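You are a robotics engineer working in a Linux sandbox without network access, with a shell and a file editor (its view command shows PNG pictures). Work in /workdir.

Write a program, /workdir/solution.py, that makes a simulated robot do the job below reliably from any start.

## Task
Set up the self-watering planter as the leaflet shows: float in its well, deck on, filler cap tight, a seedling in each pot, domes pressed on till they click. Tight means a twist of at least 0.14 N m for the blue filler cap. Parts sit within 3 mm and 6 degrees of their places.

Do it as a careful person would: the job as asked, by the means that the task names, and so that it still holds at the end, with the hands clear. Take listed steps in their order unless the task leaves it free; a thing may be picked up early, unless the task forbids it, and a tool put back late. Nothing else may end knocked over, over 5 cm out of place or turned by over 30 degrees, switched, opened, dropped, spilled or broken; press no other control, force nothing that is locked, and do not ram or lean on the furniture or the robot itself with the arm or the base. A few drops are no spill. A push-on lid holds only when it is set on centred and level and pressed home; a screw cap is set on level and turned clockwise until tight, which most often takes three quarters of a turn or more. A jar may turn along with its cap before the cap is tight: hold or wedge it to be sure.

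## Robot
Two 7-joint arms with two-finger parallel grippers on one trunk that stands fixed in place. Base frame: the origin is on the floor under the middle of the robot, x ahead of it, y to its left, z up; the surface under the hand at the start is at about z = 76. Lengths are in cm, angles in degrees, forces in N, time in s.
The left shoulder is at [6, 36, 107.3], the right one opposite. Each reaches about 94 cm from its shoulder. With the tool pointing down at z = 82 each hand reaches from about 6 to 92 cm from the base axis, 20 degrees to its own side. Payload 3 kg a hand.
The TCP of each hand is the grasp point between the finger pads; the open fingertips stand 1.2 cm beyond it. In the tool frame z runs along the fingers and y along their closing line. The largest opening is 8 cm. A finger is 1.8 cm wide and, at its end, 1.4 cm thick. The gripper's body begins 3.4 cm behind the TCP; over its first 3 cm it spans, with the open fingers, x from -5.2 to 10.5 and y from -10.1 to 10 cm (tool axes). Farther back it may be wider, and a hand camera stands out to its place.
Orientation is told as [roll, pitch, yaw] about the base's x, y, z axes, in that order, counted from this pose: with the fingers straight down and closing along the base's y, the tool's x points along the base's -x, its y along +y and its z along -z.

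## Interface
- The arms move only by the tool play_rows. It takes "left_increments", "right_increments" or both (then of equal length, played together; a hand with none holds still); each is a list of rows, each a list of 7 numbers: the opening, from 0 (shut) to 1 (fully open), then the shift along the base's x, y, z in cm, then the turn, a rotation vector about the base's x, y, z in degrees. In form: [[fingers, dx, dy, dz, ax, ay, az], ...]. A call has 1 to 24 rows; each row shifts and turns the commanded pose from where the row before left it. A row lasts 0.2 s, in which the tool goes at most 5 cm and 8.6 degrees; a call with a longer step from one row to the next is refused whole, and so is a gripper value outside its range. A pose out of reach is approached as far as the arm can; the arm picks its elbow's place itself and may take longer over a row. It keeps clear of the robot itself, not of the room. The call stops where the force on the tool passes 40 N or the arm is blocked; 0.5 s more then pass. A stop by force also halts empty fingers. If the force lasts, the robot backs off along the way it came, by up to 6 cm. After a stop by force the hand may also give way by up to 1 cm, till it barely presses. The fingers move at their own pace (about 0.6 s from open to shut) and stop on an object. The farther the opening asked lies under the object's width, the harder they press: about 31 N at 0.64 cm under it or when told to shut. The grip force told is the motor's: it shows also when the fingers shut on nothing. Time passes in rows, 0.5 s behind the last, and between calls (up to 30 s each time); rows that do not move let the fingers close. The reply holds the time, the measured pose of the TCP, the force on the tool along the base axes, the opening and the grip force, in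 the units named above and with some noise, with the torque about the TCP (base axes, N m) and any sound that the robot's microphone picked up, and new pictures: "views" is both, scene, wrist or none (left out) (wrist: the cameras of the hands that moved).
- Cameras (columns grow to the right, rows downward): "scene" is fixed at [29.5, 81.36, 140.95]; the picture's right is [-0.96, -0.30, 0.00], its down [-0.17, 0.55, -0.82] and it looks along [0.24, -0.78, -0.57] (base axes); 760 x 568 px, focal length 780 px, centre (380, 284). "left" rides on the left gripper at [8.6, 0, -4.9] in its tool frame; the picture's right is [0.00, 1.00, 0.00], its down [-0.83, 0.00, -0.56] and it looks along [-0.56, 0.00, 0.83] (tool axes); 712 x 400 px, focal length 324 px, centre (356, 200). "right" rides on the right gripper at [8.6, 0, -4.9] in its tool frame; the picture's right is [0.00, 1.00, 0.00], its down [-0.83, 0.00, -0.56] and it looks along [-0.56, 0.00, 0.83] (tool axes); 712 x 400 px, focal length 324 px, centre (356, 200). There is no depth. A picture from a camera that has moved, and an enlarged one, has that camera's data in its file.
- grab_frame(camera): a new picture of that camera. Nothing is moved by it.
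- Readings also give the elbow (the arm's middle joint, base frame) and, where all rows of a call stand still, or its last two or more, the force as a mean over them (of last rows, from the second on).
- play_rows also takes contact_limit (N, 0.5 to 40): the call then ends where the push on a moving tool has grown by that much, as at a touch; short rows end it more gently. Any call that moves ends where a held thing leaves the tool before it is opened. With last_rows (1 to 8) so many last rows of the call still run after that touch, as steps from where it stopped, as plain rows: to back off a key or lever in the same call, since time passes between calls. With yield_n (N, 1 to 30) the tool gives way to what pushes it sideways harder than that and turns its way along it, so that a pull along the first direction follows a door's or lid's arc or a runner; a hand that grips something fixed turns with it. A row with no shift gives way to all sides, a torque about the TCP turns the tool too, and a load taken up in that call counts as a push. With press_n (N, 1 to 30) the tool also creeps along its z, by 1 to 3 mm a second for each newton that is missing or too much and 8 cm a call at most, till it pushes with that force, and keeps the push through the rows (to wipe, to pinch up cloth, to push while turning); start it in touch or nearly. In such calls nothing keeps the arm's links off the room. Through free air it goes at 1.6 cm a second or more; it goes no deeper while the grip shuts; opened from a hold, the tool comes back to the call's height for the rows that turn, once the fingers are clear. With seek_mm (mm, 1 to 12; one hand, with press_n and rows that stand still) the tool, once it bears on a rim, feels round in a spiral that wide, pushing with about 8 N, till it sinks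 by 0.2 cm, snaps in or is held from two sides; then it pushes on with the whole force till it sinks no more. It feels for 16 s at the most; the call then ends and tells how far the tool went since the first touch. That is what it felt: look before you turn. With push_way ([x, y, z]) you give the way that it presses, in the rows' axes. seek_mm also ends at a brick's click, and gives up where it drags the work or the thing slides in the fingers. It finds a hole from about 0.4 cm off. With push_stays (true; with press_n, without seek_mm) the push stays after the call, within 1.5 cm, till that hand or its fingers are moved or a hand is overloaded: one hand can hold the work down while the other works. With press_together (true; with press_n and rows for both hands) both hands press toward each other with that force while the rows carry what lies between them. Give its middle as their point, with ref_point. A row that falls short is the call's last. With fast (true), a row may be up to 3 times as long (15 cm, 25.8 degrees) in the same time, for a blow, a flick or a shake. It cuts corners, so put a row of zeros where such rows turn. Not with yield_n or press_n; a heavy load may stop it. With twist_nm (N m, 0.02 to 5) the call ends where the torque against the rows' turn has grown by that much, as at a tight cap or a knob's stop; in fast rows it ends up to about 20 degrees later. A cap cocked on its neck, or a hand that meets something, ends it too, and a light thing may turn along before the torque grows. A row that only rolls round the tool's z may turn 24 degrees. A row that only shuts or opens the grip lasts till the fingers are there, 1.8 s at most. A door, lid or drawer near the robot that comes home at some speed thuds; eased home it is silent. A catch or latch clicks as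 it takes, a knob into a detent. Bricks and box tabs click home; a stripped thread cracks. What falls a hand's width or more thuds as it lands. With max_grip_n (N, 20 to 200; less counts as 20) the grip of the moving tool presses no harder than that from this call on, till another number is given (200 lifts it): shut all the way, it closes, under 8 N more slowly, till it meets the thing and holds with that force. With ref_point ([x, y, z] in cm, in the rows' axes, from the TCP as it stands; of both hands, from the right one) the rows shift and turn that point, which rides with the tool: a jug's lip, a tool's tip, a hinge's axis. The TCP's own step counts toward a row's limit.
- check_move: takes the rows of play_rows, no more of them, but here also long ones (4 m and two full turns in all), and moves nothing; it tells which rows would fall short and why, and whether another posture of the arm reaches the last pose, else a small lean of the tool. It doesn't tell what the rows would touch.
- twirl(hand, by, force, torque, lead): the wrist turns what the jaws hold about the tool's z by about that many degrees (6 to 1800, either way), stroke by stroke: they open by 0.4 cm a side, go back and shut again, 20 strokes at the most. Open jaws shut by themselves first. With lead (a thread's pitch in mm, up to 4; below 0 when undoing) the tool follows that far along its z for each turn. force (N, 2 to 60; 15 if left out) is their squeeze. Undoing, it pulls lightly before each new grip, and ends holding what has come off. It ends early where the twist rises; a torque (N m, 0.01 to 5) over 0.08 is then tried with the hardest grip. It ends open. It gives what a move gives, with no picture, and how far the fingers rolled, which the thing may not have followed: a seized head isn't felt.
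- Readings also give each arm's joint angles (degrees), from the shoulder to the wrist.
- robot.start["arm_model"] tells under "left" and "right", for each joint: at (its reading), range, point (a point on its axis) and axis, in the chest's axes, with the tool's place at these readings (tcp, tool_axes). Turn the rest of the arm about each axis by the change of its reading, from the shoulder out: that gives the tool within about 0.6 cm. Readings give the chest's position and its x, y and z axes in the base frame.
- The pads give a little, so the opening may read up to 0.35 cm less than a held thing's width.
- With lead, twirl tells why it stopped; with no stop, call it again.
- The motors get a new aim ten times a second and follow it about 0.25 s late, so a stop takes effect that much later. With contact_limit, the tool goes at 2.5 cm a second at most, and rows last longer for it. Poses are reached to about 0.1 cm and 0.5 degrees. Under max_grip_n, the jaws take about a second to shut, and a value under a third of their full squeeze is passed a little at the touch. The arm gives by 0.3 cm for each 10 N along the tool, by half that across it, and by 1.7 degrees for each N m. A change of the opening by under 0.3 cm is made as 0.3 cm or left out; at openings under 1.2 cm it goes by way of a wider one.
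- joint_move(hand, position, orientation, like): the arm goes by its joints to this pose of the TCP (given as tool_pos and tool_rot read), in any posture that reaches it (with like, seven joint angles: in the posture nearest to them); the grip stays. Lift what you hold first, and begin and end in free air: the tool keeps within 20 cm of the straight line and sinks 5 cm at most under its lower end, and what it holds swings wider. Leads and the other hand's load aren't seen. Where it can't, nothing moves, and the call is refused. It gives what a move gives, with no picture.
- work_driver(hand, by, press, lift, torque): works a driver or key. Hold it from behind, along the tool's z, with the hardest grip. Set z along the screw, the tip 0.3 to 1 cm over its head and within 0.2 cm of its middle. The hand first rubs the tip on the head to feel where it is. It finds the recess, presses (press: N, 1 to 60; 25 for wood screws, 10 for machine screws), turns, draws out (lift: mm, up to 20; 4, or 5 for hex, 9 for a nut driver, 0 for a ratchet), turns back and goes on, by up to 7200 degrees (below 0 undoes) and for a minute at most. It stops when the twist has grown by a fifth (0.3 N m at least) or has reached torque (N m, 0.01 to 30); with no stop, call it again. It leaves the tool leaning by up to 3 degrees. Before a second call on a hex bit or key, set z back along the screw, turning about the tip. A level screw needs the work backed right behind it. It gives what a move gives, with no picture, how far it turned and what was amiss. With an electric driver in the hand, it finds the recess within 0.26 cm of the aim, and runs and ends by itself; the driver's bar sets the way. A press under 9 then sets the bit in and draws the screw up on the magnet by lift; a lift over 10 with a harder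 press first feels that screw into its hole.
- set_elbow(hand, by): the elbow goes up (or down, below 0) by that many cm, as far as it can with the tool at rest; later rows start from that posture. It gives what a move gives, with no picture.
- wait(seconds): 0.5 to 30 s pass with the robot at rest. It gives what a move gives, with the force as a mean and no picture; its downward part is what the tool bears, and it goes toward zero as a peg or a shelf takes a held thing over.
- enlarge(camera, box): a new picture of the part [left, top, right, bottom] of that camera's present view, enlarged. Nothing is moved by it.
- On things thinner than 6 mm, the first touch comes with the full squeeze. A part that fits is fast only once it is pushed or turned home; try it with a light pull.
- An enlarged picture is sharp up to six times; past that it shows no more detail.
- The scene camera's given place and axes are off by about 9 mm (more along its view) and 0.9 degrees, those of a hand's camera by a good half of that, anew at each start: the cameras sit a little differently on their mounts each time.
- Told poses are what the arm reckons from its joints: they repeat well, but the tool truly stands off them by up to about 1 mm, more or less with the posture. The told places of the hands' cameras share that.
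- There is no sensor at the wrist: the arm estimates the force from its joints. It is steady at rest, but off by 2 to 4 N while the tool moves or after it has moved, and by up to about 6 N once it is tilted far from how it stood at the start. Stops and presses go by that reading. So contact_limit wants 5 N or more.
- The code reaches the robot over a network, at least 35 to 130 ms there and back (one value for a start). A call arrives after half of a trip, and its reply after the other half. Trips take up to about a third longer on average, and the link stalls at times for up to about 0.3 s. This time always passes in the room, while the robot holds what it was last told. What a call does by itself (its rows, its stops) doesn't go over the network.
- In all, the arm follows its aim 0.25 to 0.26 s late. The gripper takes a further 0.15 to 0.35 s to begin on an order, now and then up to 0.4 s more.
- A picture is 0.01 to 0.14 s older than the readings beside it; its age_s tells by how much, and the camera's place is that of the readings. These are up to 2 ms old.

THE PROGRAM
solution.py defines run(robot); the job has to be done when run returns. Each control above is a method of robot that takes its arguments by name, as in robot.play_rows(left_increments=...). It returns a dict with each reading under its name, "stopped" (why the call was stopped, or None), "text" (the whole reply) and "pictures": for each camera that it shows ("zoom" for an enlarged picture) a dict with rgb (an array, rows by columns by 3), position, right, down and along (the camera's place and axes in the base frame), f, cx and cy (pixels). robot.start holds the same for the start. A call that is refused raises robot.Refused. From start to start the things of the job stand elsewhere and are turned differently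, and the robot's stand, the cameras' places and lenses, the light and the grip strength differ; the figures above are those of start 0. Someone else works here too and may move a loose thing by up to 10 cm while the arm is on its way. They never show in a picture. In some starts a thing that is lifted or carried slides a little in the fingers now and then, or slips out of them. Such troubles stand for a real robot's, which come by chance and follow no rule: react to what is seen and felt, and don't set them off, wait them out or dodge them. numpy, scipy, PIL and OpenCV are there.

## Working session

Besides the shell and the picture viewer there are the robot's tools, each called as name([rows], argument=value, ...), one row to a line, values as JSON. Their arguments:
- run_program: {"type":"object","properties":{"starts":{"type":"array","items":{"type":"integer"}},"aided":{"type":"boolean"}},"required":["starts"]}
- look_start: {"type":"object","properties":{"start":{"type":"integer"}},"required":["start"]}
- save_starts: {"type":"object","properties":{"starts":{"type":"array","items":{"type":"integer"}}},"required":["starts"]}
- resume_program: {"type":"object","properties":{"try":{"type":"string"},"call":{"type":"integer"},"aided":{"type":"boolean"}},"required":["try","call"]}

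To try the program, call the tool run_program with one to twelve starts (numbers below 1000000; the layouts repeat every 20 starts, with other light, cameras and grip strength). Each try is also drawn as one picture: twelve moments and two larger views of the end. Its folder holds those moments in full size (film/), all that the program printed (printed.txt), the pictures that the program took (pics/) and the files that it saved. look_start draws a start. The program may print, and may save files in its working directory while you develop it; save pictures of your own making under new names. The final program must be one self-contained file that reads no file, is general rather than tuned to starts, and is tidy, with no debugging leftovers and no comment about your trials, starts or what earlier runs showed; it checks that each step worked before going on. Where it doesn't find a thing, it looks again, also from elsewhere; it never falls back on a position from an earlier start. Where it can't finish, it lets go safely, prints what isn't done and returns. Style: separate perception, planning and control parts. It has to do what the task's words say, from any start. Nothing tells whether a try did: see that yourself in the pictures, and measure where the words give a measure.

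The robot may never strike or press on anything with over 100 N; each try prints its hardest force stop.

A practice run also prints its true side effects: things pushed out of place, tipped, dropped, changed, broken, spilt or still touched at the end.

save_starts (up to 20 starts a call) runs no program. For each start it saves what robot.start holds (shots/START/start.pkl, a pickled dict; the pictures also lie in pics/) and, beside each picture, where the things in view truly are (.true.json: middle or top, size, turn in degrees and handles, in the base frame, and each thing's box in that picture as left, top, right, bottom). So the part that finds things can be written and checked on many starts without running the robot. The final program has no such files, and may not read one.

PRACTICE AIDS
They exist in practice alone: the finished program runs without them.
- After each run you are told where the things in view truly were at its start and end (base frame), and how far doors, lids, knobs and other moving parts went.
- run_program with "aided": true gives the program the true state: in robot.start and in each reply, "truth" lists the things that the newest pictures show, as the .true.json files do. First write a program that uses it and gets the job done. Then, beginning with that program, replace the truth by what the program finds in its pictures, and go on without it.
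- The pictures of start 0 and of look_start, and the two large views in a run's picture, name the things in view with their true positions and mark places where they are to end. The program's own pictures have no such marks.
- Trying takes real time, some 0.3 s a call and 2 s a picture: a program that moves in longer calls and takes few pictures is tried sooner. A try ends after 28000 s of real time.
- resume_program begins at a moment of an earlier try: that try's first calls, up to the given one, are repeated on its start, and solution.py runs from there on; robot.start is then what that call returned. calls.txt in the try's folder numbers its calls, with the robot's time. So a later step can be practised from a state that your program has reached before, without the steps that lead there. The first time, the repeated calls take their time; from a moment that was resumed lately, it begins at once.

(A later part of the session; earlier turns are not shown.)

run_program(starts=[0,1,2,4,8,9,15,16], aided=true)

```text
start 0: the program ran to its end; ended at 806 s after 440 calls; force stops 0; side effects: none; picture: runs/017_start0/film.png
truly, at the start (base frame, cm): white planter trough middle [51.3, 5.0, 80.0], turned -90.0 degrees; cork float middle [71.0, -14.3, 78.8], turned -167.0 degrees; green planter deck middle [62.3, 5.0, 79.3], turned -90.0 degrees; small clay pot middle [48.1, 32.7, 79.1], turned -141.0 degrees; basil seedling plug middle [48.1, 22.5, 80.4], turned -80.0 degrees; small clay pot middle [55.4, 33.2, 79.1], turned -166.0 degrees; basil seedling plug middle [56.5, 24.0, 80.4], turned -90.0 degrees; small clay pot middle [63.7, 31.2, 79.1], turned -90.0 degrees; basil seedling plug middle [62.3, 25.2, 80.4], turned 123.0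 degrees; clear dome middle [49.3, -21.2, 79.4], turned -90.0 degrees; clear dome middle [63.6, -13.0, 79.4], turned 180.0 degrees; clear dome middle [56.2, -14.0, 79.4], turned 150.0 degrees; blue filler cap middle [70.7, -23.1, 76.7], turned -70.0 degrees; coffee pot middle [57.0, -36.3, 80.5], turned 90.0 degrees; potting work board middle [56.5, 5.0, 77.1], turned -90.0 degrees; planter leaflet middle [76.4, 25.6, 89.3], turned -90.0 degrees
truly, at the end (base frame, cm): white planter trough middle [51.2, 4.7, 80.0], turned -91.0 degrees; green planter deck middle [51.2, 4.8, 83.4], turned -91.0 degrees; small clay pot middle [51.1, 7.1, 81.9], turned -158.0 degrees; basil seedling plug middle [51.0, 0.7, 83.6], turned -84.0 degrees; small clay pot middle [51.3, 13.5, 81.9], turned -151.0 degrees; basil seedling plug middle [51.1, 7.2, 83.6], turned -57.0 degrees; small clay pot middle [51.1, 0.8, 81.9], turned -60.0 degrees; basil seedling plug middle [51.4, 13.4, 83.6], turned 129.0 degrees; clear dome middle [51.3, 13.5, 86.3], turned -135.0 degrees; clear dome middle [51.1, 0.8, 86.3], turned -149.0 degrees; clear dome middle [51.1, 7.1, 86.3], turned 131.0 degrees; blue filler cap middle [51.0, -5.6, 84.1], turned -116.0 degrees; coffee pot middle [57.0, -36.3, 80.5], turned 90.0 degrees; lighter trigger middle [51.6, 70.5, 78.8], slid to -0.0 (shut 0.0, open 0.3); music box lid middle [56.8, -73.0, 84.0], turned to -0.0 degrees (shut 0.0, open 100.0); candle snuffer middle [57.7, 66.3, 78.2], turned -92.0 degrees
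truly, parts that move: lighter trigger slides from 0 (shut) to 3 (open) mm: -0 at the start, -0 to -0 on the way, -0 at the end; music box lid turns from 0 (shut) to 100 (open) degrees: -0 at the start, -0 to -0 on the way, -0 at the end; soda stand head slides from 0 (shut) to 150 (open) mm: 0 at the start, 0 to 0 on the way, 0 at the end; coffee mill crank turns from 0 (shut) to 360 (open) degrees: 0 at the start, 0 to 0 on the way, 0 at the end
440 The planter is set up.
calls 440 pictures 100 sim 806 real 2545 cpu 129

start 1: the simulator could not run this start; take another

start 2: the simulator could not run this start; take another

start 4: the simulator could not run this start; take another

start 8: the program ran to its end; ended at 805 s after 444 calls; force stops 0; side effects: none; picture: runs/017_start8/film.png
truly, at the start (base frame, cm): white planter trough middle [61.3, 10.0, 80.0], turned -90.0 degrees; cork float middle [81.1, -8.5, 78.8], turned 33.0 degrees; green planter deck middle [72.3, 10.0, 79.3], turned -90.0 degrees; small clay pot middle [54.8, 40.7, 78.0], turned 60.0 degrees; basil seedling plug middle [58.6, 26.7, 80.4], turned 96.0 degrees; small clay pot middle [63.0, 37.8, 79.1], turned 115.0 degrees; basil seedling plug middle [66.5, 29.0, 80.4], turned -90.0 degrees; small clay pot middle [73.7, 36.2, 79.1], turned -90.0 degrees; basil seedling plug middle [73.7, 29.0, 80.4], turned -90.0 degrees; clear dome middle [59.3, -16.2, 79.4], turned -90.0 degrees; clear dome middle [66.5, -16.2, 79.4], turned -90.0 degrees; clear dome middle [81.4, -14.9, 78.3], turned -58.0 degrees; blue filler cap middle [68.9, -6.5, 77.8], turned 54.0 degrees; coffee pot middle [67.0, -31.3, 80.5], turned 90.0 degrees; potting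 work board middle [66.5, 10.0, 77.1], turned -90.0 degrees; soda bottle middle [92.0, -11.0, 85.7], turned 90.0 degrees
truly, at the end (base frame, cm): white planter trough middle [61.4, 10.0, 80.0], turned -90.0 degrees; green planter deck middle [61.4, 9.9, 83.4], turned -90.0 degrees; small clay pot middle [61.3, 18.6, 81.9], turned 60.0 degrees; basil seedling plug middle [61.4, 5.9, 83.6], turned 112.0 degrees; small clay pot middle [61.2, 12.2, 81.9], turned 130.0 degrees; basil seedling plug middle [61.1, 12.1, 83.6], turned -61.0 degrees; small clay pot middle [61.3, 5.9, 81.9], turned -135.0 degrees; basil seedling plug middle [61.2, 18.7, 83.6], turned -92.0 degrees; clear dome middle [61.3, 18.6, 86.3], turned -75.0 degrees; clear dome middle [61.2, 12.2, 86.3], turned 180.0 degrees; clear dome middle [61.3, 5.9, 86.3], turned -28.0 degrees; blue filler cap middle [61.3, -0.5, 84.1], turned 122.0 degrees; music box lid middle [66.8, -68.0, 84.0], turned to -0.0 degrees (shut 0.0, open 100.0); coffee pot middle [67.0, -31.3, 80.5], turned 90.0 degrees
truly, parts that move: music box lid turns from 0 (shut) to 100 (open) degrees: -0 at the start, -0 to -0 on the way, -0 at the end; soda stand head slides from 0 (shut) to 150 (open) mm: 0 at the start, 0 to 0 on the way, 0 at the end; coffee mill crank turns from 0 (shut) to 360 (open) degrees: 0 at the start, 0 to 0 on the way, 0 at the end
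444 The planter is set up.
calls 444 pictures 102 sim 805 real 2331 cpu 118

start 9: the program ran to its end; ended at 908 s after 489 calls; force stops 0; side effects: none; picture: runs/017_start9/film.png
truly, at the start (base frame, cm): white planter trough middle [49.9, -4.4, 79.9], turned -140.0 degrees; cork float middle [77.9, -13.4, 78.8], turned 48.0 degrees; green planter deck middle [67.3, 0.0, 79.3], turned -90.0 degrees; small clay pot middle [54.3, 26.2, 79.1], turned -90.0 degrees; basil seedling plug middle [55.4, 20.0, 80.4], turned -40.0 degrees; small clay pot middle [61.2, 29.2, 79.1], turned 31.0 degrees; basil seedling plug middle [63.0, 20.2, 80.4], turned -6.0 degrees; small clay pot middle [68.7, 26.2, 79.1], turned -90.0 degrees; basil seedling plug middle [68.7, 19.0, 80.4], turned -90.0 degrees; clear dome middle [52.6, -26.5, 79.4], turned -15.0 degrees; clear dome middle [76.8, -23.1, 78.3], turned -27.0 degrees; clear dome middle [66.5, -24.2, 79.4], turned -95.0 degrees; blue filler cap middle [57.0, -18.8, 77.8], turned -90.0 degrees; planter leaflet middle [81.4, 20.6, 89.3], turned -90.0 degrees; soda stand head middle [88.0, -8.0, 114.5], slid to 0.0 (shut 0.0, open 15.0); potting work board middle [61.5, 0.0, 77.1], turned -90.0 degrees
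truly, at the end (base frame, cm): white planter trough middle [55.1, -1.4, 80.0], turned -90.0 degrees; green planter deck middle [55.1, -1.5, 83.4], turned -90.0 degrees; small clay pot middle [55.1, 0.9, 81.9], turned -90.0 degrees; basil seedling plug middle [55.0, -5.6, 83.6], turned -25.0 degrees; small clay pot middle [55.0, 7.3, 81.9], turned 1.0 degrees; basil seedling plug middle [55.0, 0.9, 83.6], turned -51.0 degrees; small clay pot middle [55.2, -5.6, 81.9], turned -137.0 degrees; basil seedling plug middle [55.0, 7.4, 83.6], turned -86.0 degrees; clear dome middle [55.1, 0.9, 86.3], turned -135.0 degrees; clear dome middle [55.2, -5.6, 86.3], turned 6.0 degrees; clear dome middle [55.0, 7.3, 86.3], turned -110.0 degrees; blue filler cap middle [55.1, -11.9, 84.1], turned -178.0 degrees; coffee pot middle [62.0, -41.3, 80.5], turned 90.0 degrees; candle snuffer middle [62.7, 61.3, 78.2], turned -92.0 degrees
truly, parts that move: soda stand head slides from 0 (shut) to 150 (open) mm: 0 at the start, 0 to 2 on the way, 2 at the end; coffee mill crank turns from 0 (shut) to 360 (open) degrees: 0 at the start, 0 to 0 on the way, 0 at the end; lighter trigger slides from 0 (shut) to 3 (open) mm: -0 at the start, -0 to -0 on the way, -0 at the end
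214 To put pot 1 in: the pot slipped out of the fingers.
489 The planter is set up.
calls 489 pictures 111 sim 908 real 2682 cpu 134

start 15: the program ran to its end; ended at 1383 s after 813 calls; force stops 0; side effects: none; picture: runs/017_start15/film.png
truly, at the start (base frame, cm): white planter trough middle [61.3, -10.0, 80.0], turned -90.0 degrees; cork float middle [81.6, -29.2, 78.8], turned 88.0 degrees; green planter deck middle [72.3, -10.0, 79.3], turned -90.0 degrees; small clay pot middle [56.9, 17.2, 79.1], turned 52.0 degrees; basil seedling plug middle [51.4, 5.9, 77.6], turned -89.0 degrees; small clay pot middle [66.5, 16.2, 79.1], turned -90.0 degrees; basil seedling plug middle [66.5, 9.0, 80.4], turned -90.0 degrees; small clay pot middle [73.7, 16.2, 79.1], turned -90.0 degrees; basil seedling plug middle [73.7, 9.0, 80.4], turned -90.0 degrees; clear dome middle [49.4, -30.6, 78.3], turned 16.0 degrees; clear dome middle [64.1, -37.6, 79.4], turned -52.0 degrees; clear dome middle [78.9, -34.5, 78.3], turned -98.0 degrees; blue filler cap middle [80.3, -23.5, 76.7], turned -154.0 degrees; planter leaflet middle [86.4, 10.6, 89.3], turned -90.0 degrees; potting work board middle [66.5, -10.0, 77.1], turned -90.0 degrees; coffee pot middle [67.0, -51.3, 80.5], turned 90.0 degrees
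truly, at the end (base frame, cm): white planter trough middle [61.4, -10.1, 80.0], turned -90.0 degrees; green planter deck middle [61.3, -10.0, 83.4], turned -90.0 degrees; small clay pot middle [61.3, -1.2, 81.9], turned 51.0 degrees; basil seedling plug middle [61.2, -14.1, 83.6], turned 90.0 degrees; small clay pot middle [61.2, -7.6, 81.9], turned -93.0 degrees; basil seedling plug middle [61.1, -7.6, 83.6], turned -62.0 degrees; small clay pot middle [61.3, -14.1, 81.9], turned -135.0 degrees; basil seedling plug middle [61.3, -1.2, 83.6], turned -91.0 degrees; clear dome middle [48.7, -24.1, 78.3], turned 90.0 degrees; clear dome middle [61.2, -7.6, 86.3], turned 70.0 degrees; clear dome middle [61.3, -1.2, 86.3], turned -82.0 degrees; blue filler cap middle [61.3, -20.4, 84.1], turned -173.0 degrees; potting work board middle [66.6, -10.0, 77.1], turned -90.0 degrees; coffee pot middle [67.0, -51.3, 80.5], turned 90.0 degrees; lighter trigger middle [61.5, 55.6, 78.8], slid to -0.0 (shut 0.0, open 0.3); candle lighter middle [61.3, 54.1, 77.2], turned -100.0 degrees
truly, parts that move: lighter trigger slides from 0 (shut) to 3 (open) mm: -0 at the start, -0 to -0 on the way, -0 at the end; soda stand head slides from 0 (shut) to 150 (open) mm: 0 at the start, 0 to 0 on the way, 0 at the end
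525 To press dome 3 on: no dome can be grasped.
621 To press dome 3 on: no dome can be grasped.
717 To press dome 3 on: no dome can be grasped.
813 To press dome 3 on: no dome can be grasped.
dev abort
calls 813 pictures 180 sim 1383 real 3297 cpu 163

start 16: the simulator could not run this start; take another
```

```bash
cd /workdir && sed -n 212,302p src/10*; sed -n 1,32p src/20*; cat src/24* src/26*
```

```text
        face = (points + y * EY) @ unit([0, -self.HEIGHT, y + self.RIDGE_Y])
        return np.maximum(face, super().distance(points))


TROUGH, DECK, BOARD, LEAFLET = Trough(), Deck(), Board(), Leaflet()

FLOAT = Turned("float",
               profile=[(0, 0), (0.85, 0), (0.85, 2.25), (0.19, 2.25), (0.19, 4.67), (0.4, 4.67), (0.4, 5.6), (0, 5.6)],
               solid=[(0, 0.15), (0.85, 0.15), (0.85, 2.25), (0.19, 2.25), (0.19, 4.7), (0.39, 4.7), (0.39, 5.53), (0, 5.53)],
               rims=[(0.85, 0.15), (0.85, 2.25), (0.39, 4.69), (0.39, 5.53)],
               walls=[((0.85, 0), (0.85, 2.25)), ((0.19, 2.25), (0.19, 4.67)), ((0.4, 4.67), (0.4, 5.6))],
               patches=[("red", [(0.1, 4.8), (0.1, 5.3), (0.01, 4.0)])])
CAP = Turned("filler cap",
             profile=[(0, 1.25), (1.35, 1.25), (1.35, 0), (1.65, 0), (1.65, 1.5), (0, 1.5)],
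             solid=[(0, 0.07), (1.63, 0.07), (1.63, 1.43), (0, 1.43)],
             rims=[(1.635, 0.07), (1.63, 1.43)],
             walls=[((1.65, 0.1), (1.65, 1.3))],
             patches=[("blue", [(0.4, 1.5), (1.2, 1.5)])])
POT = Turned("pot",
             profile=[(0, 0), (1.64, 0), (2.08, 3), (2.35, 3), (2.35, 4), (1.83, 4), (1.42, 0.4), (0, 0.4)],
             rims=[(1.64, 0), (2.35, 3), (2.35, 4), (1.83, 4)],
             walls=[((1.64, 0), (2.08, 3)), ((2.35, 3), (2.35, 4))],
             patches=[("clay", [(2.1, 4), (2.1, 3.3), (1.6, 1.8), (1.3, 0.5)])])
PLUG = Turned("seedling",
              profile=[(0, 0), (1.3, 0), (1.65, 3.5), (1.65, 4.5), (1.3, 5.5), (1.3, 6.6), (0, 6.6)],
              solid=[(0, 0), (1.3, 0), (1.65, 3.5), (1.65, 4.5), (0.1, 4.5), (0.1, 5.8), (1, 5.9), (1, 6.4), (0, 6.4)],
              rims=[(1.3, 0.14), (1.65, 4.49)],
              walls=[((1.3, 0), (1.65, 3.5)), ((1.65, 3.5), (1.65, 4.5))],
              patches=[("soil", [(0.9, 0.5), (1.1, 2.0), (1.2, 3.5)]), ("leaf", [(0.3, 6.1)])])
DOME = Turned("dome",
              profile=[(2.15, 0), (2.41, 0), (2.41, 0.5), (2.34, 3.0), (1.7, 3.9), (0.5, 4.45), (0.5, 4.7), (0, 4.7),
                       (0, 4.3), (1.6, 3.8), (2.15, 2.9)],
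              solid=[(2.15, 0), (2.41, 0), (2.41, 0.5), (2.15, 0.5)],
              rims=[(2.14, 0), (2.42, 0), (2.42, 0.5), (2.14, 0.5), (0.5, 4.62)],
              walls=[((2.35, 1.2), (2.35, 2.9))],
              patches=[("white line", [(2.25, 0.25)]), ("white line", [(0.1, 4.6)])])


class Thing:
    """One thing on the table, where it was last seen, and how well its edges and all of it met the pictures."""

    def __init__(self, shape, pose):
        self.shape, self.pose = shape, pose
        self.match = self.score = 0.0

    @property
    def name(self):
        return self.shape.name

    @property
    def middle(self):
        return self.pose.to_world(self.shape.middle)

    @property
    def skin(self):
        return self.pose.to_world(self.shape.skin)

    def distance(self, points):
        return self.shape.distance(self.pose.to_local(points))

    def outline(self, eye):
        points, tangents = self.shape.outline(self.pose.to_local(eye))
        return self.pose.to_world(points), tangents @ self.pose.R.T

    def move_to(self, pose):
        """Takes a new pose; a round thing keeps its turn about its axis, which can't be seen."""
        self.pose = Pose(pose.p, self.pose.R).aligned(pose.axis) if self.shape.round else pose

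    def hides(self, points, eye):
        return self.shape.hides(self.pose.to_local(points), self.pose.to_local(eye))


class Assembly(Shape):
    """Things that move as one, in the frame of the first. Those in mute only cover the others' edges."""

    def __init__(self, things, mute):
        first = things[0]
        super().__init__("planter", first.shape.low, first.shape.high)
        self.parts = [Thing(thing.shape, first.pose.inverse() @ thing.pose) for thing in things]
        self.patches, self.mute = first.shape.patches[1:], mute

    def outline(self, eye):
        curves = []
        for part in self.parts:
            if part.shape not in self.mute:
                points, tangents = part.outline(eye)
                hidden = np.any([other.hides(points, eye) & (other is not part) for other in self.parts], axis=0)
                curves.append((points[~hidden], tangents[~hidden]))
        return joined(curves)


# ======================================================================================================
# Perception: pictures
# ======================================================================================================

FINGER = Shape("finger", (-1.3, -0.1, -0.9), (1.3, 1.9, 1.5))
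FINGER_ROOT = Shape("finger", (-1.5, 0.0, -4.0), (1.5, 3.2, -0.5))

# Ranges of the measures in View.hues, which are logarithms: ratios of the channels, and the brightness.
COLOURS = {
    "pale": dict(warm=(-0.4, 0.4), purple=(-0.2, 0.2), light=(4.6, 9)),
    "grey blue": dict(warm=(-0.3, -0.03), purple=(-0.17, 0.1), light=(4.2, 9)),
    "white": dict(warm=(-0.02, 0.35), purple=(-0.17, 0.15), light=(4.5, 9)),
    "wood": dict(warm=(0.45, 1.7), purple=(-0.45, -0.06), light=(4.1, 9)),
    "blue": dict(red=(-9, -0.14), blue=(0.14, 9)),
    "green": dict(red=(-9, -0.12), blue=(-0.55, -0.04), purple=(-9, -0.22)),
    "leaf": dict(red=(-9, -0.12), blue=(-9, -0.5)),
    "red": dict(red=(0.7, 9), purple=(0.42, 9)),
    "clay": dict(red=(0.38, 1.0), purple=(0.0, 0.6), light=(3.2, 9)),
    "soil": dict(red=(0.0, 0.52), blue=(-0.55, 0.05), light=(0, 4.05)),
}
BOARD_COLOUR = np.array([5.06, 5.18, 5.22], np.float32)


def ramp(x, low, high):
    return np.clip((x - low) / (high - low), 0, 1)


class Camera:
    """What is learned about one hand's camera: how it truly sits on its mount, and its colour cast."""

    def __init__(self):
        self.mount = Pose()
# ======================================================================================================
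# Perception: finding things, by trying the ways in which they can rest
# ======================================================================================================

TABLE_Z, PAD = 76.0, 0.3
SURE, LIKELY = 0.72, 0.46


def axis_rotations(step):
    """Rotations that point a round thing's axis in all directions, about that many degrees apart."""
    rotations = []
    for tilt in np.linspace(0, 180, int(round(180 / step)) + 1):
        for way in np.linspace(0, 360, max(1, int(round(360 / step * np.sin(np.radians(tilt))))), endpoint=False):
            rotations.append(turn(way * EZ) @ turn(tilt * EY))
    return rotations


def level_rotations(yaws):
    return list(turn(np.outer(yaws, EZ)))


class Ground:
    """The height of the table, or of the given things on it, all over the place of work."""

    CELL, LOW, HIGH = 0.25, np.array([10.0, -80.0]), np.array([120.0, 80.0])

    def __init__(self, things=()):
        self.heights = np.full(((self.HIGH - self.LOW) / self.CELL).astype(int), TABLE_Z, np.float32)
        for thing in things:
            shape = thing.shape
            inside = grid(*(np.linspace(a + 0.05, b - 0.05, int((b - a) / 0.2) + 1) for a, b in zip(shape.low, shape.high)))
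            points = thing.pose.to_world(inside[shape.distance(inside) < 0.05])
            np.maximum.at(self.heights, self.cells(points), points[:, 2] + 0.05)

    def cells(self, points):
        index = ((points[..., :2] - self.LOW) / self.CELL).astype(int).clip(0, np.array(self.heights.shape) - 1)
        return index[..., 0], index[..., 1]

    def under(self, points):
        return self.heights[self.cells(points)]

    def rest(self, shape, R, spots):
        """The origins of the shape, so turned, when it is let down with its middle over each spot."""
        skin = (shape.skin - shape.middle) @ R.T
        skin = skin[skin[:, 2] < skin[:, 2].min() + 2.5]
        skin = skin[::len(skin) // 60 + 1]
        z = (self.under(spots[:, None] + 0.93 * skin[:, :2]) - skin[:, 2]).max(axis=1)
        return np.c_[spots, z] - R @ shape.middle


class Search:
    """Looks for one kind of thing in some pictures."""

    def __init__(self, shape, views, ground, others=()):
        self.shape, self.views, self.ground, self.others = shape, views, ground, list(others)

    def scores(self, R, places, tolerance, others=()):
        """Colour and edge scores, from 0 to 1, of the shape at each place."""
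        thing = Thing(self.shape, Pose(places[len(places) // 2], R))
        shifts = places - thing.pose.p
        likeness, shown = sum(view.colour_scores(thing, shifts, tolerance) for view in self.views).swapaxes(0, 1)
        colour = np.prod(0.05 + 0.95 * likeness / (shown + 0.1), axis=0)
        if tolerance > 1:
            return colour, colour
        met, tried = zip(*(view.edge_scores(thing, shifts, tolerance, others) for view in self.views))
        return colour, sum(met) / (sum(tried) + 15)

    def scan(self, rotations, centre, half, tolerance):
        """The best resting pose for each rotation, near that centre, with its score; the best come first."""
        spots = grid(span(half, tolerance), span(half, tolerance)) + centre[:2]
        found = []
        for R in rotations:
            places = self.ground.rest(self.shape, R, spots)
            colour, edges = self.scores(R, places, tolerance)
            score = colour ** 0.3 * edges ** 0.7
            found.append((score.max(), Pose(places[score.argmax()], R)))
        return sorted(found, key=lambda entry: -entry[0])

    def fitted(self, belief, reach=0.45):
        """The thing, fitted to the edges from that belief, with its match and score from 0 to 1."""
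        thing = Thing(self.shape, belief.pose)
        near = [other for other in self.others if other.distance(thing.middle) < 12 + norm(self.shape.high)]
        fit = Fit([thing], self.views, near, [belief]).run(*np.geomspace(reach, 0.12, 4))
        colour, edges = self.scores(thing.pose.R, thing.pose.p[None], 0.15, near)
        thing.match = float(np.sqrt(edges[0] * fit.support()))
        thing.score = float(colour[0] ** 0.2 * thing.match ** 0.8)
        return thing

    def polish(self, pose, tilt, height=0.2):
        return self.fitted(Belief(pose, (1, 1, height), (tilt, tilt, 10)))

    def nudged(self, poses, shifts, tolerance):
        """Of those poses, each under each of the shifts, the one whose edges meet the pictures' best."""
        found = []
        for pose in poses:
            colour, edges = self.scores(pose.R, pose.p + shifts, tolerance, self.others)
            score = colour ** 0.2 * edges ** 0.8
            found.append((score.max(), pose.shifted(shifts[score.argmax()])))
        return max(found, key=lambda entry: entry[0])[1]

    def near(self, pose, tilt, half=0.9, height=0.08):
        """The thing close to that pose, at about the same height."""
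        starts = pose, self.nudged([pose], grid(span(half, 0.15), span(half, 0.15), (0,)), 0.15)
        return max((self.polish(start, tilt, height) for start in starts), key=lambda thing: thing.score)

    def held(self, pose, tool):
        """The thing between the fingers: as expected, or slid and turned about their closing line."""
        def fitted(start, turned=4.0):
            return self.fitted(Belief(start, (0.15, 0.05, 0.1), (0.1, turned, 0.1 if self.shape.round else 2), tool.R))

        thing, turned = fitted(pose, 0.1), fitted(pose)
        if turned.match > thing.match + 0.04 and angle_between(turned.pose.axis, pose.axis) > 2.5:
            thing = turned
        if thing.match < 0.75:
            pivot = tool.along(PAD)
            poses = [pivot @ Pose(R=turn(by * EY)) @ pivot.inverse() @ pose for by in span(40, 4)]
            slid = fitted(self.nudged(poses, grid(span(1.4, 0.2), (0,), span(1.4, 0.2)) @ tool.R.T, 0.2))
            if slid.match > thing.match + 0.06:
                return slid
        return thing

    def best(self, poses, *tilts):
        return max((self.polish(pose, tilt) for pose in poses for tilt in tilts), key=lambda thing: thing.score)

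    def long_thing(self, centre, half, tilts=(0.3,)):
        """The best place for a long thing that stands about level, anywhere near that centre."""
        found = self.scan(level_rotations(np.arange(0, 360, 10)), centre, half, 2.0)
        for count, yaws, reach, tolerance in ((6, span(7.5, 2.5), 2.4, 0.6), (4, span(2, 1), 0.9, 0.3)):
            found = [self.scan(level_rotations(pose.yaw + yaws), pose.to_world(self.shape.middle), reach, tolerance)[0]
                     for _, pose in found[:count]]
            found.sort(key=lambda entry: -entry[0])
        pose = self.best([pose for _, pose in found[:3]], *tilts).pose
        variants = [Pose(R=turn(180 * EZ)), Pose(), Pose(0.45 * EY), Pose(-0.45 * EY)]
        level = Pose(self.ground.rest(self.shape, turn(pose.yaw * EZ), pose.to_world(self.shape.middle)[None, :2])[0],
                     turn(pose.yaw * EZ))
        return self.best([start @ variant for start in (pose, level) for variant in variants], max(tilts))

    def round_thing(self, centre, half=2.4, again=True):
        """The best pose for a round part near that centre: standing, or else in any way that it can lie."""
        standing = self.polish(self.scan([np.eye(3)], centre, half, 0.3)[0][1], 4)
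        if standing.pose.tilt < 6:
            upright = self.polish(Pose(self.ground.rest(self.shape, np.eye(3), standing.middle[None, :2])[0]), 0.03, 0.08)
            standing = upright if upright.score > standing.score - 0.06 else standing
        if standing.score > SURE and standing.pose.tilt < 1:
            return standing
        lying = self.best([pose for _, pose in self.scan(axis_rotations(18)[1:], centre, half, 0.4)[:5]], 12)
        thing = lying if lying.score > standing.score + (0.02 if lying.pose.tilt > 7 else 0.08) else standing
        if again and thing.score > 0.3 and abs(thing.middle - centre)[:2].max() > half - 0.5:
            return max(thing, self.round_thing(thing.middle, half, False), key=lambda thing: thing.score)
        return thing

    def spots(self, low, high, count):
        """The places where the shape's own colours gather in all pictures, the clearest first."""
        xy = grid(np.arange(low[0], high[0], 0.8), np.arange(low[1], high[1], 0.8))
        points = np.vstack([np.c_[xy, self.ground.under(xy) + z] for z in np.linspace(0.9, self.shape.height - 0.9, 3)])
        name = self.shape.patches[0][0]
        white = [other for other in self.others if other.shape in (TROUGH, LEAFLET) and name == "white line"]
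        total, seen = np.zeros(len(points)), np.zeros(len(points))
        for view in self.views:
            level = 1 + int(view.f > 500)
            clear = view.clear_of(view.fingers + white, level)
            scale = view.f * max(-view.eye.axis[2], 0.5) / max(view.eye.p[2] - TABLE_Z - 2, 10)
            blur = max(0.6 * self.shape.radius * scale / 2 ** level, 1)
            here, around = (cv2.GaussianBlur(view.colour(name, level, scale) * clear, (0, 0), n * blur) for n in (1, 3))
            votes = (here - around).clip(0) * (1 - around) ** 4
            row, column, inside = view.cells(points, np.zeros((1, 3)), level)
            inside &= clear[row, column]
            total += (np.log(votes[row, column] + 0.02) * inside)[0]
            seen += inside[0]
        votes = np.exp((total + np.log(0.02)) / (seen + 1))
        for other in self.others:
            votes[other.distance(points) < (1.5 if other.shape is LEAFLET else 0.3)] = 0
        found = []
        while len(found) < count and votes.max() > 0.03:
            found.append(points[votes.argmax()])
            votes[norm((points - found[-1])[:, :2]) < 3.2] = 0
        return found


def calibrate(things, views, others):
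    """Finds how the cameras sit on their mounts, from things that many of their pictures show."""
    def aligned(view, half):
        shifts = grid(span(half, 0.2), span(half, 0.2), span(half, 0.6)) @ view.eye.R.T
        return shifts[np.argmax(sum(view.edge_scores(thing, shifts, 0.2, others, 200)[0] for thing in things))]

    views = [view for view in views if sum(len(view.outline(thing, others)[0]) for thing in things) > 130 * len(things)]
    fit = Fit(things, views, others, [Belief(thing.pose, (0.5, 0.5, 0.15), (0.5, 0.5, 3)) for thing in things], {view.camera for view in views})
    for half in (1.3, 0.6):
        fit.shifts = np.array([aligned(view, half) for view in views]).reshape(-1, 3)
        fit.run(0.3)
    return fit.run(0.25, 0.2, 0.15, 0.1, 0.1).support()


def clearest_views(views, point, others, count):
    """Those of the pictures that show the surroundings of that point best."""
    around = point + grid((-1.5, 1.5), (-1.5, 1.5), (0, 1.5))
    merits = [view.shows(around, others).mean() ** 2 * min(view.scale(point), 30) ** 0.5 for view in views]
    return [views[i] for i in np.argsort(merits)[::-1][:count] if merits[i] > 0.5]


# ======================================================================================================
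# Perception: things that are no part of the job
# ======================================================================================================

class Clutter:
    """The room that other things may take up: what the pictures don't show to be in front of a known surface."""

    CELL, LOW, SIZE = 1.5, np.array([33.0, -78.0, TABLE_Z + 1.0]), np.array([54, 105, 32])

    def __init__(self):
        self.points = self.LOW + self.CELL * grid(*map(np.arange, self.SIZE))
        self.seen, self.bare = np.zeros((2, len(self.points)), np.float32)
        self.explained = np.zeros(len(self.points), bool)
        self.distances, self.open_table = np.full(self.SIZE, 99.0), np.zeros(self.SIZE[:2], bool)

    def add(self, view, known):
        large = [thing for thing in known if not thing.shape.round]
        backdrop = np.maximum.reduce([view.colour(name, 1) for name in ("pale", "green")]) * ~view.clear_of(large, 1)
        bare = cv2.erode(np.uint8(backdrop + view.colour("wood", 1) > 0.4), np.ones((5, 5), np.uint8))
        row, column, inside = (a[0] for a in view.cells(self.points, np.zeros((1, 3)), 1))
        inside &= view.clear_of(view.fingers + [thing for thing in known if thing.shape.round], 1)[row, column]
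        for thing in large:
            behind = inside & ~view.clear_of([thing], 1)[row, column]
            inside[behind] = ~thing.hides(self.points[behind], view.eye.p)
        self.seen += inside
        self.bare += inside * bare[row, column]

    def conclude(self, known):
        """Keeps the suspect room that is joined to the table and not over a known thing; unseen room is like that under it."""
        for thing in known:
            points = self.points if thing.shape is LEAFLET else self.points * [1, 1, 0] + thing.middle * EZ
            self.explained |= thing.distance(points) < (0.5 if thing.shape is BOARD else 2.2)
        seen, bare, explained = (a.reshape(self.SIZE) for a in (self.seen, self.bare, self.explained))
        unrefuted = bare < 0.1 * seen + 0.1
        labels = ndimage.label(unrefuted & (seen > 2) & ~explained, np.ones((3, 3, 3)))[0]
        taken = np.isin(labels, labels[..., 0]) & (labels > 0)
        for level in range(1, self.SIZE[2]):
            taken[..., level] |= taken[..., level - 1] & (unrefuted & (seen <= 2))[..., level]
        self.open_table = (bare[..., 0] > 0.6 * seen[..., 0]) & (seen[..., 0] > 1)
        if taken.any():
            self.distances = self.CELL * (ndimage.distance_transform_edt(~taken) - ndimage.distance_transform_edt(taken) - 0.4)

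    def cells(self, points):
        return tuple(np.moveaxis(np.rint((points - self.LOW) / self.CELL).astype(int).clip(0, self.SIZE - 1), -1, 0))

    def distance(self, points):
        return np.maximum(self.distances[self.cells(points)], self.LOW[0] - points[..., 0])

    def is_open(self, points):
        """Whether the table was seen to be bare at those points."""
        return self.open_table[self.cells(points)[:2]] & (points[..., 0] > self.LOW[0])
```

```bash
cd /workdir && cat src/30* src/40* src/42*
```

```text
# ======================================================================================================
# Perception: what is known of the table, kept up to date from new pictures
# ======================================================================================================

COUNTS = {FLOAT: 1, CAP: 1, POT: 3, PLUG: 3, DOME: 3}
STAND = Shape("deck's stand", (-9, -3.1, -1.2), (9, 3.1, 0))


class Seat:
    """Where a part belongs on another (its base), how far above that the two first meet, and how far it then goes in."""

    def __init__(self, shape, base, offset, entry, travel=0.0):
        self.shape, self.base, self.offset, self.entry, self.travel = shape, base, offset, entry, travel

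    @property
    def pose(self):
        return self.base.pose @ self.offset

    @property
    def up(self):
        return self.base.pose.axis

    def depth(self, thing):
        return -self.pose.to_local(thing.pose.p)[2]

    def holds(self, thing, within=0.3, tilt=5.0):
        """Whether the thing sits here."""
        pose = self.pose.along(-np.clip(self.depth(thing), 0, self.travel))
        angle = angle_between(pose.axis, thing.pose.axis) if self.shape.round else pose.off(thing.pose)[1]
        return thing.shape is self.shape and norm(thing.middle - pose.to_world(self.shape.middle)) < within and angle < tilt


class World:
    """The known things, and those of them that belong to the planter by now (fitted)."""

    def __init__(self):
        self.things, self.fitted, self.level = [], [], None
        self.clutter = Clutter()

    def of(self, *shapes):
        return [thing for thing in self.things if thing.shape in shapes]

    def one(self, shape):
        return self.of(shape)[0]

    def loose(self, *shapes):
        return [thing for thing in self.of(*shapes) if thing not in self.fitted]

    def others(self, *things):
        return [other for other in self.things if other not in things and other.shape is not BOARD]

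    def missing(self):
        return [shape for shape, count in COUNTS.items() if len(self.of(shape)) < count]

    def ground(self, without=None):
        bearers = self.of(BOARD, STAND, TROUGH, DECK) + [thing for thing in self.fitted if thing.shape.round]
        return Ground([thing for thing in bearers if thing is not without])

    def stands_firm(self, trough):
        """Whether the trough is level, and borne wherever something will be pressed onto it."""
        under = Ground(self.of(BOARD)).under(trough.pose.to_world(rectangle(12.5, 1.6, 0)[0]))
        return trough.pose.tilt < 2 and np.ptp(under) < 0.3

    def is_on_planter(self, thing):
        return np.all(abs(self.one(TROUGH).pose.to_local(thing.middle)[:2]) < TROUGH.HALF)

    def seats(self, shape):
        trough, deck = self.one(TROUGH), self.one(DECK)
        pots = [pot for pot in self.of(POT) if pot in self.fitted]
        pots.sort(key=lambda pot: deck.pose.to_local(pot.pose.p)[0])
        places = {FLOAT: [(trough, TROUGH.WELL_X, 0.8, 2.6)],
                  DECK: [(trough, 0, 5.3, 1.1)],
                  CAP: [(deck, DECK.NECK_X, 1.55, 0.57, 0.6)],
                  POT: [(deck, x, -2.5, 3.0) for x in DECK.HOLES_X],
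                  PLUG: [(pot, 0, 0.4, 3.6) for pot in pots],
                  DOME: [(pot, 0, 4.1, 2.9, 0.1) for pot in pots]}
        return [Seat(shape, base, Pose([x, 0, z]), *lengths) for base, x, z, *lengths in places[shape]]

    def search(self, thing, views):
        return Search(thing.shape, views, self.ground(thing), self.others(thing))

    def shift(self, thing, pose):
        """Gives the thing a new pose; the whole planter goes along with a part of it."""
        before = thing.pose
        thing.move_to(pose)
        if thing in self.fitted:
            for other in self.fitted:
                if other is not thing:
                    other.pose = thing.pose @ before.inverse() @ other.pose

    def find_large(self, board, views, close_views):
        """Finds deck, trough and leaflet around the board, and calibrates the cameras on the first two."""
        clear, stand = clearest_views(views, board.middle, [], 6), Ground([board])
        stand.heights -= STAND.low[2]
        deck = Search(DECK, clear, stand).long_thing(board.middle, 24)
        calibrate([deck], views + close_views, [])
        trough = Search(TROUGH, clear, Ground([board])).long_thing(board.middle, 24, (0.3, 4))
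        if min(deck.score, trough.score) < 0.3 or calibrate([deck, trough], views + close_views, [deck, trough]) < 0.6:
            raise Trouble("the trough and the deck don't show clearly")
        board = Search(BOARD, views, Ground(), [deck, trough]).long_thing(board.middle, 2)
        leaflet = Search(LEAFLET, views[::2], Ground(), [deck, trough]).long_thing(board.middle, 36)
        self.things, self.fitted = [board, deck, trough] + [leaflet] * (leaflet.score > 0.25), [trough]
        self.level = trough.pose.p[2]

    def find_parts(self, shape, views, centre, half):
        """Adds the missing parts of that kind that show around the centre; returns the places of doubtful ones."""
        def distinct(things):
            kept = []
            for thing in sorted(things, key=lambda thing: -thing.score):
                if all(norm(thing.middle - other.middle) > 1.4 * shape.radius for other in kept + self.of(shape)):
                    kept.append(thing)
            return kept

        wanted, others, ground, found = COUNTS[shape] - len(self.of(shape)), self.others(), self.ground(), []
        for spot in Search(shape, views, ground, others).spots(centre[:2] - half, centre[:2] + half, wanted + 4):
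            clear = clearest_views(views, spot, others, 5)
            if clear and sum(thing.score > 0.65 for thing in distinct(found)) < wanted:
                found.append(Search(shape, clear, ground, others).round_thing(spot))
        found = distinct(found)
        self.things += [thing for thing in found[:wanted] if thing.score > LIKELY]
        return [thing.middle for thing in found if 0.25 < thing.score <= LIKELY]

    def find_again(self, thing, views):
        """Finds the trough or the deck within a hand's width of where it was."""
        ground = Ground(self.of(BOARD))
        if thing.shape is DECK:
            ground.heights[:] = thing.pose.p[2]
        grounds = [ground] + [self.ground(thing)] * (thing not in self.fitted)
        found = max((Search(thing.shape, views, ground, self.loose(*COUNTS)).long_thing(thing.middle, 14, (0.3, 4))
                     for ground in grounds), key=lambda found: found.score)
        if found.score < LIKELY:
            raise Lost(thing, f"the {thing.name} is not to be found")
        self.shift(thing, found.pose)

    def refit(self, thing, views):
        """Brings the place of a thing up to date."""
        search, standing = self.search(thing, views), thing.pose.tilt < 1.5 or thing in self.fitted
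        found = search.near(thing.pose, 0.03 if standing else 5, height=0.08 if standing else 0.2)
        if thing in self.loose(*COUNTS) and found.score < (SURE if standing else 0.6):
            found = max(found, search.round_thing(thing.middle), key=lambda found: found.score)
        if found.score < LIKELY:
            raise Lost(thing, f"the {thing.name} is no longer where it was seen")
        self.shift(thing, found.pose)

    def refit_planter(self, views):
        """Brings the planter's place up to date. It slides about, but keeps its height and its tilt."""
        trough = self.one(TROUGH)
        whole = Assembly(self.fitted, mute=(FLOAT, CAP, PLUG, DOME))
        found = Search(whole, views, None, self.others(*self.fitted)).near(trough.pose.at_height(self.level), 0.03, height=0.02)
        if found.match < 0.45:
            raise Lost(trough, "the planter is no longer where it was seen")
        self.shift(trough, found.pose)

    def refit_base(self, base, view):
        """Corrects the planter's place from a close picture of that part of it."""
        found = self.search(base, [view]).fitted(Belief(base.pose, (0.1, 0.1, 0.01), (0.03, 0.03, 0.05)), 0.2)
        if found.match > 0.4:
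            self.shift(base, found.pose)

    def seen_in(self, seat, thing, views):
        """Whether the pictures show the thing in that seat; if so, it belongs to the planter from now on."""
        def best(shift, tilt, reach):
            starts = [seat.pose.along(-depth) for depth in np.arange(0, seat.travel + 0.1, 0.3)]
            return max((search.fitted(Belief(start, shift, tilt), reach) for start in starts), key=lambda found: found.match)

        search = self.search(thing, views)
        seated, free = best(0.05, 0.3, 0.2), best(0.5, 5, 0.6)
        if seated.score < 0.35 or free.match > seated.match + 0.12 and not seat.holds(free):
            return False
        self.admit(thing, seat, seat.depth(seated))
        return True

    def admit(self, thing, seat, depth):
        thing.pose = seat.pose.along(-np.clip(depth, 0, seat.travel))
        self.things += [thing] * (thing not in self.things)
        self.fitted += [thing] * (thing not in self.fitted)

    def find_seated(self, shape, views):
        """Looks whether a missing part sits in one of its seats."""
        for seat in self.seats(shape):
            if seat.base in self.fitted and shape in self.missing() and not any(map(seat.holds, self.of(shape))):
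                self.seen_in(seat, Thing(shape, seat.pose), views)

    def gone(self, view, *but):
        """The loose parts that the picture should show plainly, but doesn't."""
        gone = []
        for thing in self.loose(*COUNTS):
            if thing not in but and view.scale(thing.middle) > 9 and view.shows(thing.skin, self.others(thing)).mean() > 0.9:
                if self.search(thing, [view]).near(thing.pose, 2, 0.6).score < 0.35:
                    gone.append(thing)
        return gone


# ======================================================================================================
# Planning: the arm's reach
# ======================================================================================================

class Kinematics:
    """One arm's joints, from the model that the robot tells. Works on many poses at once."""

    def __init__(self, hand, start):
        model = start["arm_model"][hand]
        chest = Pose(start["chest position"], np.array(start["chest axes"]).T)
        self.side = SIDE[hand]
        self.rest = np.array(model["at"])
        self.limits = np.array(model["range"])
        self.points = chest.to_world(model["point"])
        self.axes = unit(np.array(model["axis"]) @ chest.R.T)
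        self.tool = chest @ Pose(model["tcp"], Rotation.from_matrix(np.array(model["tool_axes"]).T).as_matrix())

    def forward(self, q):
        """TCP places and rotations, and the joints' points and axes, for joint angles (n, 7)."""
        R, t = np.tile(np.eye(3), (len(q), 1, 1)), np.zeros((len(q), 3))
        points, axes = [], []
        for j in range(7):
            points.append(R @ self.points[j] + t)
            axes.append(R @ self.axes[j])
            R = R @ turn((q[:, j:j + 1] - self.rest[j]) * self.axes[j])
            t = points[-1] - R @ self.points[j]
        return R @ self.tool.p + t, R @ self.tool.R, np.stack(points, 1), np.stack(axes, 1)

    def coordinates(self, p, R):
        """Tool poses as rows of place, swing from straight down, and yaw counted within the wrist's range."""
        lean = swing(-EZ, R[..., 2])
        level = turn(-lean) @ R
        yaw = np.degrees(np.arctan2(-level[..., 1, 0], -level[..., 0, 0]))
        out = p - self.points[0]
        middle = np.degrees(np.arctan2(out[..., 1], out[..., 0])) + self.side * self.limits[6].mean()
        return np.concatenate([p, lean, (middle + wrap(yaw - middle))[..., None]], axis=-1)

    @staticmethod
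    def poses(coordinates):
        return coordinates[..., :3], turn(coordinates[..., 3:6]) @ turn(coordinates[..., 6:] * EZ) @ TOOL_DOWN

    def solve(self, p, R):
        """Joint angles for tool poses, followed from the rest posture, and the degrees left to the nearest limit."""
        q = np.tile(self.rest, (len(p), 1))
        first, last = self.coordinates(self.tool.p, self.tool.R), self.coordinates(p, R)
        for share in np.r_[np.linspace(0, 1, 15)[1:], np.ones(5)]:
            aim_p, aim_R = self.poses(first + share * (last - first))
            now_p, now_R, points, axes = self.forward(q)
            miss = np.c_[(aim_p - now_p) / 30, np.radians(turn_vector(aim_R @ now_R.transpose(0, 2, 1)))]
            J = np.concatenate([np.cross(axes, now_p[:, None] - points) / 30, axes], axis=2)
            step = J @ np.linalg.solve(J.transpose(0, 2, 1) @ J + 2e-3 * np.eye(6), miss[..., None])
            q = q + np.degrees(np.clip(step[..., 0], -0.6, 0.6))
        room = np.minimum(q - self.limits[:, 0], self.limits[:, 1] - q).min(axis=1)
        room = np.minimum.reduce([room, q[:, 3] - 38, 125 - abs(q[:, 4]), q[:, 5] + 5])
        return q, np.where(norm(miss) < 0.01, room, -90.0)

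    def reaches(self, pose, room=4.0):
        return self.solve(pose.p[None], pose.R[None])[1][0] > room

    def between(self, a, b, step, turn_step, eased=False):
        """The tool poses after a, up to b, no farther apart than the given steps; eased, they start and end slowly."""
        first, last = self.coordinates(a.p, a.R), self.coordinates(b.p, b.R)
        change = last - first
        turning = norm([norm(change[3:6]), change[6]]) * (1 + 0.3 * (norm(change[3:6]) > 5))
        for n in itertools.count(1):
            sizes = np.minimum(0.3 * np.minimum(np.arange(1, n + 1), np.arange(n, 0, -1)), 1) if eased else np.ones(n)
            if sizes.sum() >= max(norm(change[:3]) / step, turning / turn_step):
                shares = np.cumsum(sizes) / sizes.sum()
                return [Pose(p, R) for p, R in zip(*self.poses(first + shares[:, None] * change))]


# ======================================================================================================
# Planning: the hand, and the ways to hold each part
# ======================================================================================================

TIP = box_skin((-0.9, 0, -0.6), (0.9, 1.45, 1.2), 0.5)
ROOT = box_skin((-1.05, 0, -3.4), (1.05, 1.45, -0.6), 0.75)
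ROOT[:, 1] += np.interp(ROOT[:, 2], (-2.4, -0.6), (1.15, 0))
BODY = np.vstack([box_skin((-2.1, -10.2, -10), (2.1, 10.2, -3.4), 1.4),
                  box_skin((-5.2, -1.9, -8.2), (-2.8, 1.9, -4.5), 1.3),
                  box_skin((7, -1.6, -8.8), (11, 1.6, -4.3), 1.3),
                  line((2.5, 0, -8.5), (8, 0, -5), 1.0)[0],
                  circle(9, -11, gap=2.0)[0], circle(9, -16, gap=2.0)[0]])
ARM_RADIUS = 6.5


def hand_points(opening):
    """Groups of points over the hand, in the tool frame, each with the gap that it should keep."""
    def both(finger):
        return np.vstack([(finger + opening / 2 * EY) * [1, side, 1] for side in (1, -1)])
    return [(both(TIP), 0.3), (both(ROOT), 0.5), (BODY, 1.2)]


class Grips:
    """The tool poses, in a part's own frame, in which it can be held, and how much each is to be avoided."""

    def __init__(self, width, pads, yaws=(0,), leans=range(-170, 181, 10), spare=1.6):
        self.width, self.opening, self.release = width, width + spare, width + 0.6 * spare
        self.poses, self.costs = [], []
        for (*pad, cost), yaw, lean in itertools.product(pads, yaws, leans):
            self.poses.append(Pose(pad, tool_rotation(yaw, lean)).along(-PAD))
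            self.costs.append(cost)


GRIPS = {
    FLOAT: Grips(0.8, [(0, 0, 5.2, 0), (0.6, 0, 5.2, 2), (-0.6, 0, 5.2, 2)], spare=2.2),
    CAP: Grips(3.3, [(0, 0, 1.08, 0), (0, 0, 1.42, 1.5), (0, 0, 0.75, 0), (0, 0, 0.42, 0), (0, 0, 0.08, 1.5)]),
    POT: Grips(4.7, [(0, 0, 3.5, 0), (0, 0, 4.2, 0.5), (0, 0, 4.5, 4)]),
    PLUG: Grips(3.3, [(0, 0, 4.0, 0), (0, 0, 4.68, 0.5), (0, 0, 5.0, 4)]),
    DOME: Grips(4.75, [(0, 0, 1.9, 0), (0, 0, 2.4, 0.5), (0, 0, 1.3, 0.5)]),
    DECK: Grips(2.2, [(0.8, 0, 0.25, 0), (0.8, 0, 1.03, 5)], yaws=(90, -90), leans=(0,), spare=2.2),
    TROUGH: Grips(0.95, [(0, 3.25, 5.0, 0), (0, -3.25, 5.0, 0)], yaws=(0, 180), leans=(0,), spare=1.8),
}
LYING = {FLOAT: 90, CAP: 90, POT: 79, PLUG: 84, DOME: 89}


def spins(pose, shape, step=15):
    """The poses that are all the same for that shape; the first has its y level."""
    if not shape.round:
        return [pose]
    way = np.degrees(np.arctan2(pose.axis[1], pose.axis[0])) if pose.tilt > 3 else 0.0
    first = Pose(pose.p, turn(way * EZ) @ turn(pose.tilt * EY)).aligned(pose.axis)
    return [first @ Pose(R=R) for R in level_rotations(np.arange(0, 360, step))]
```

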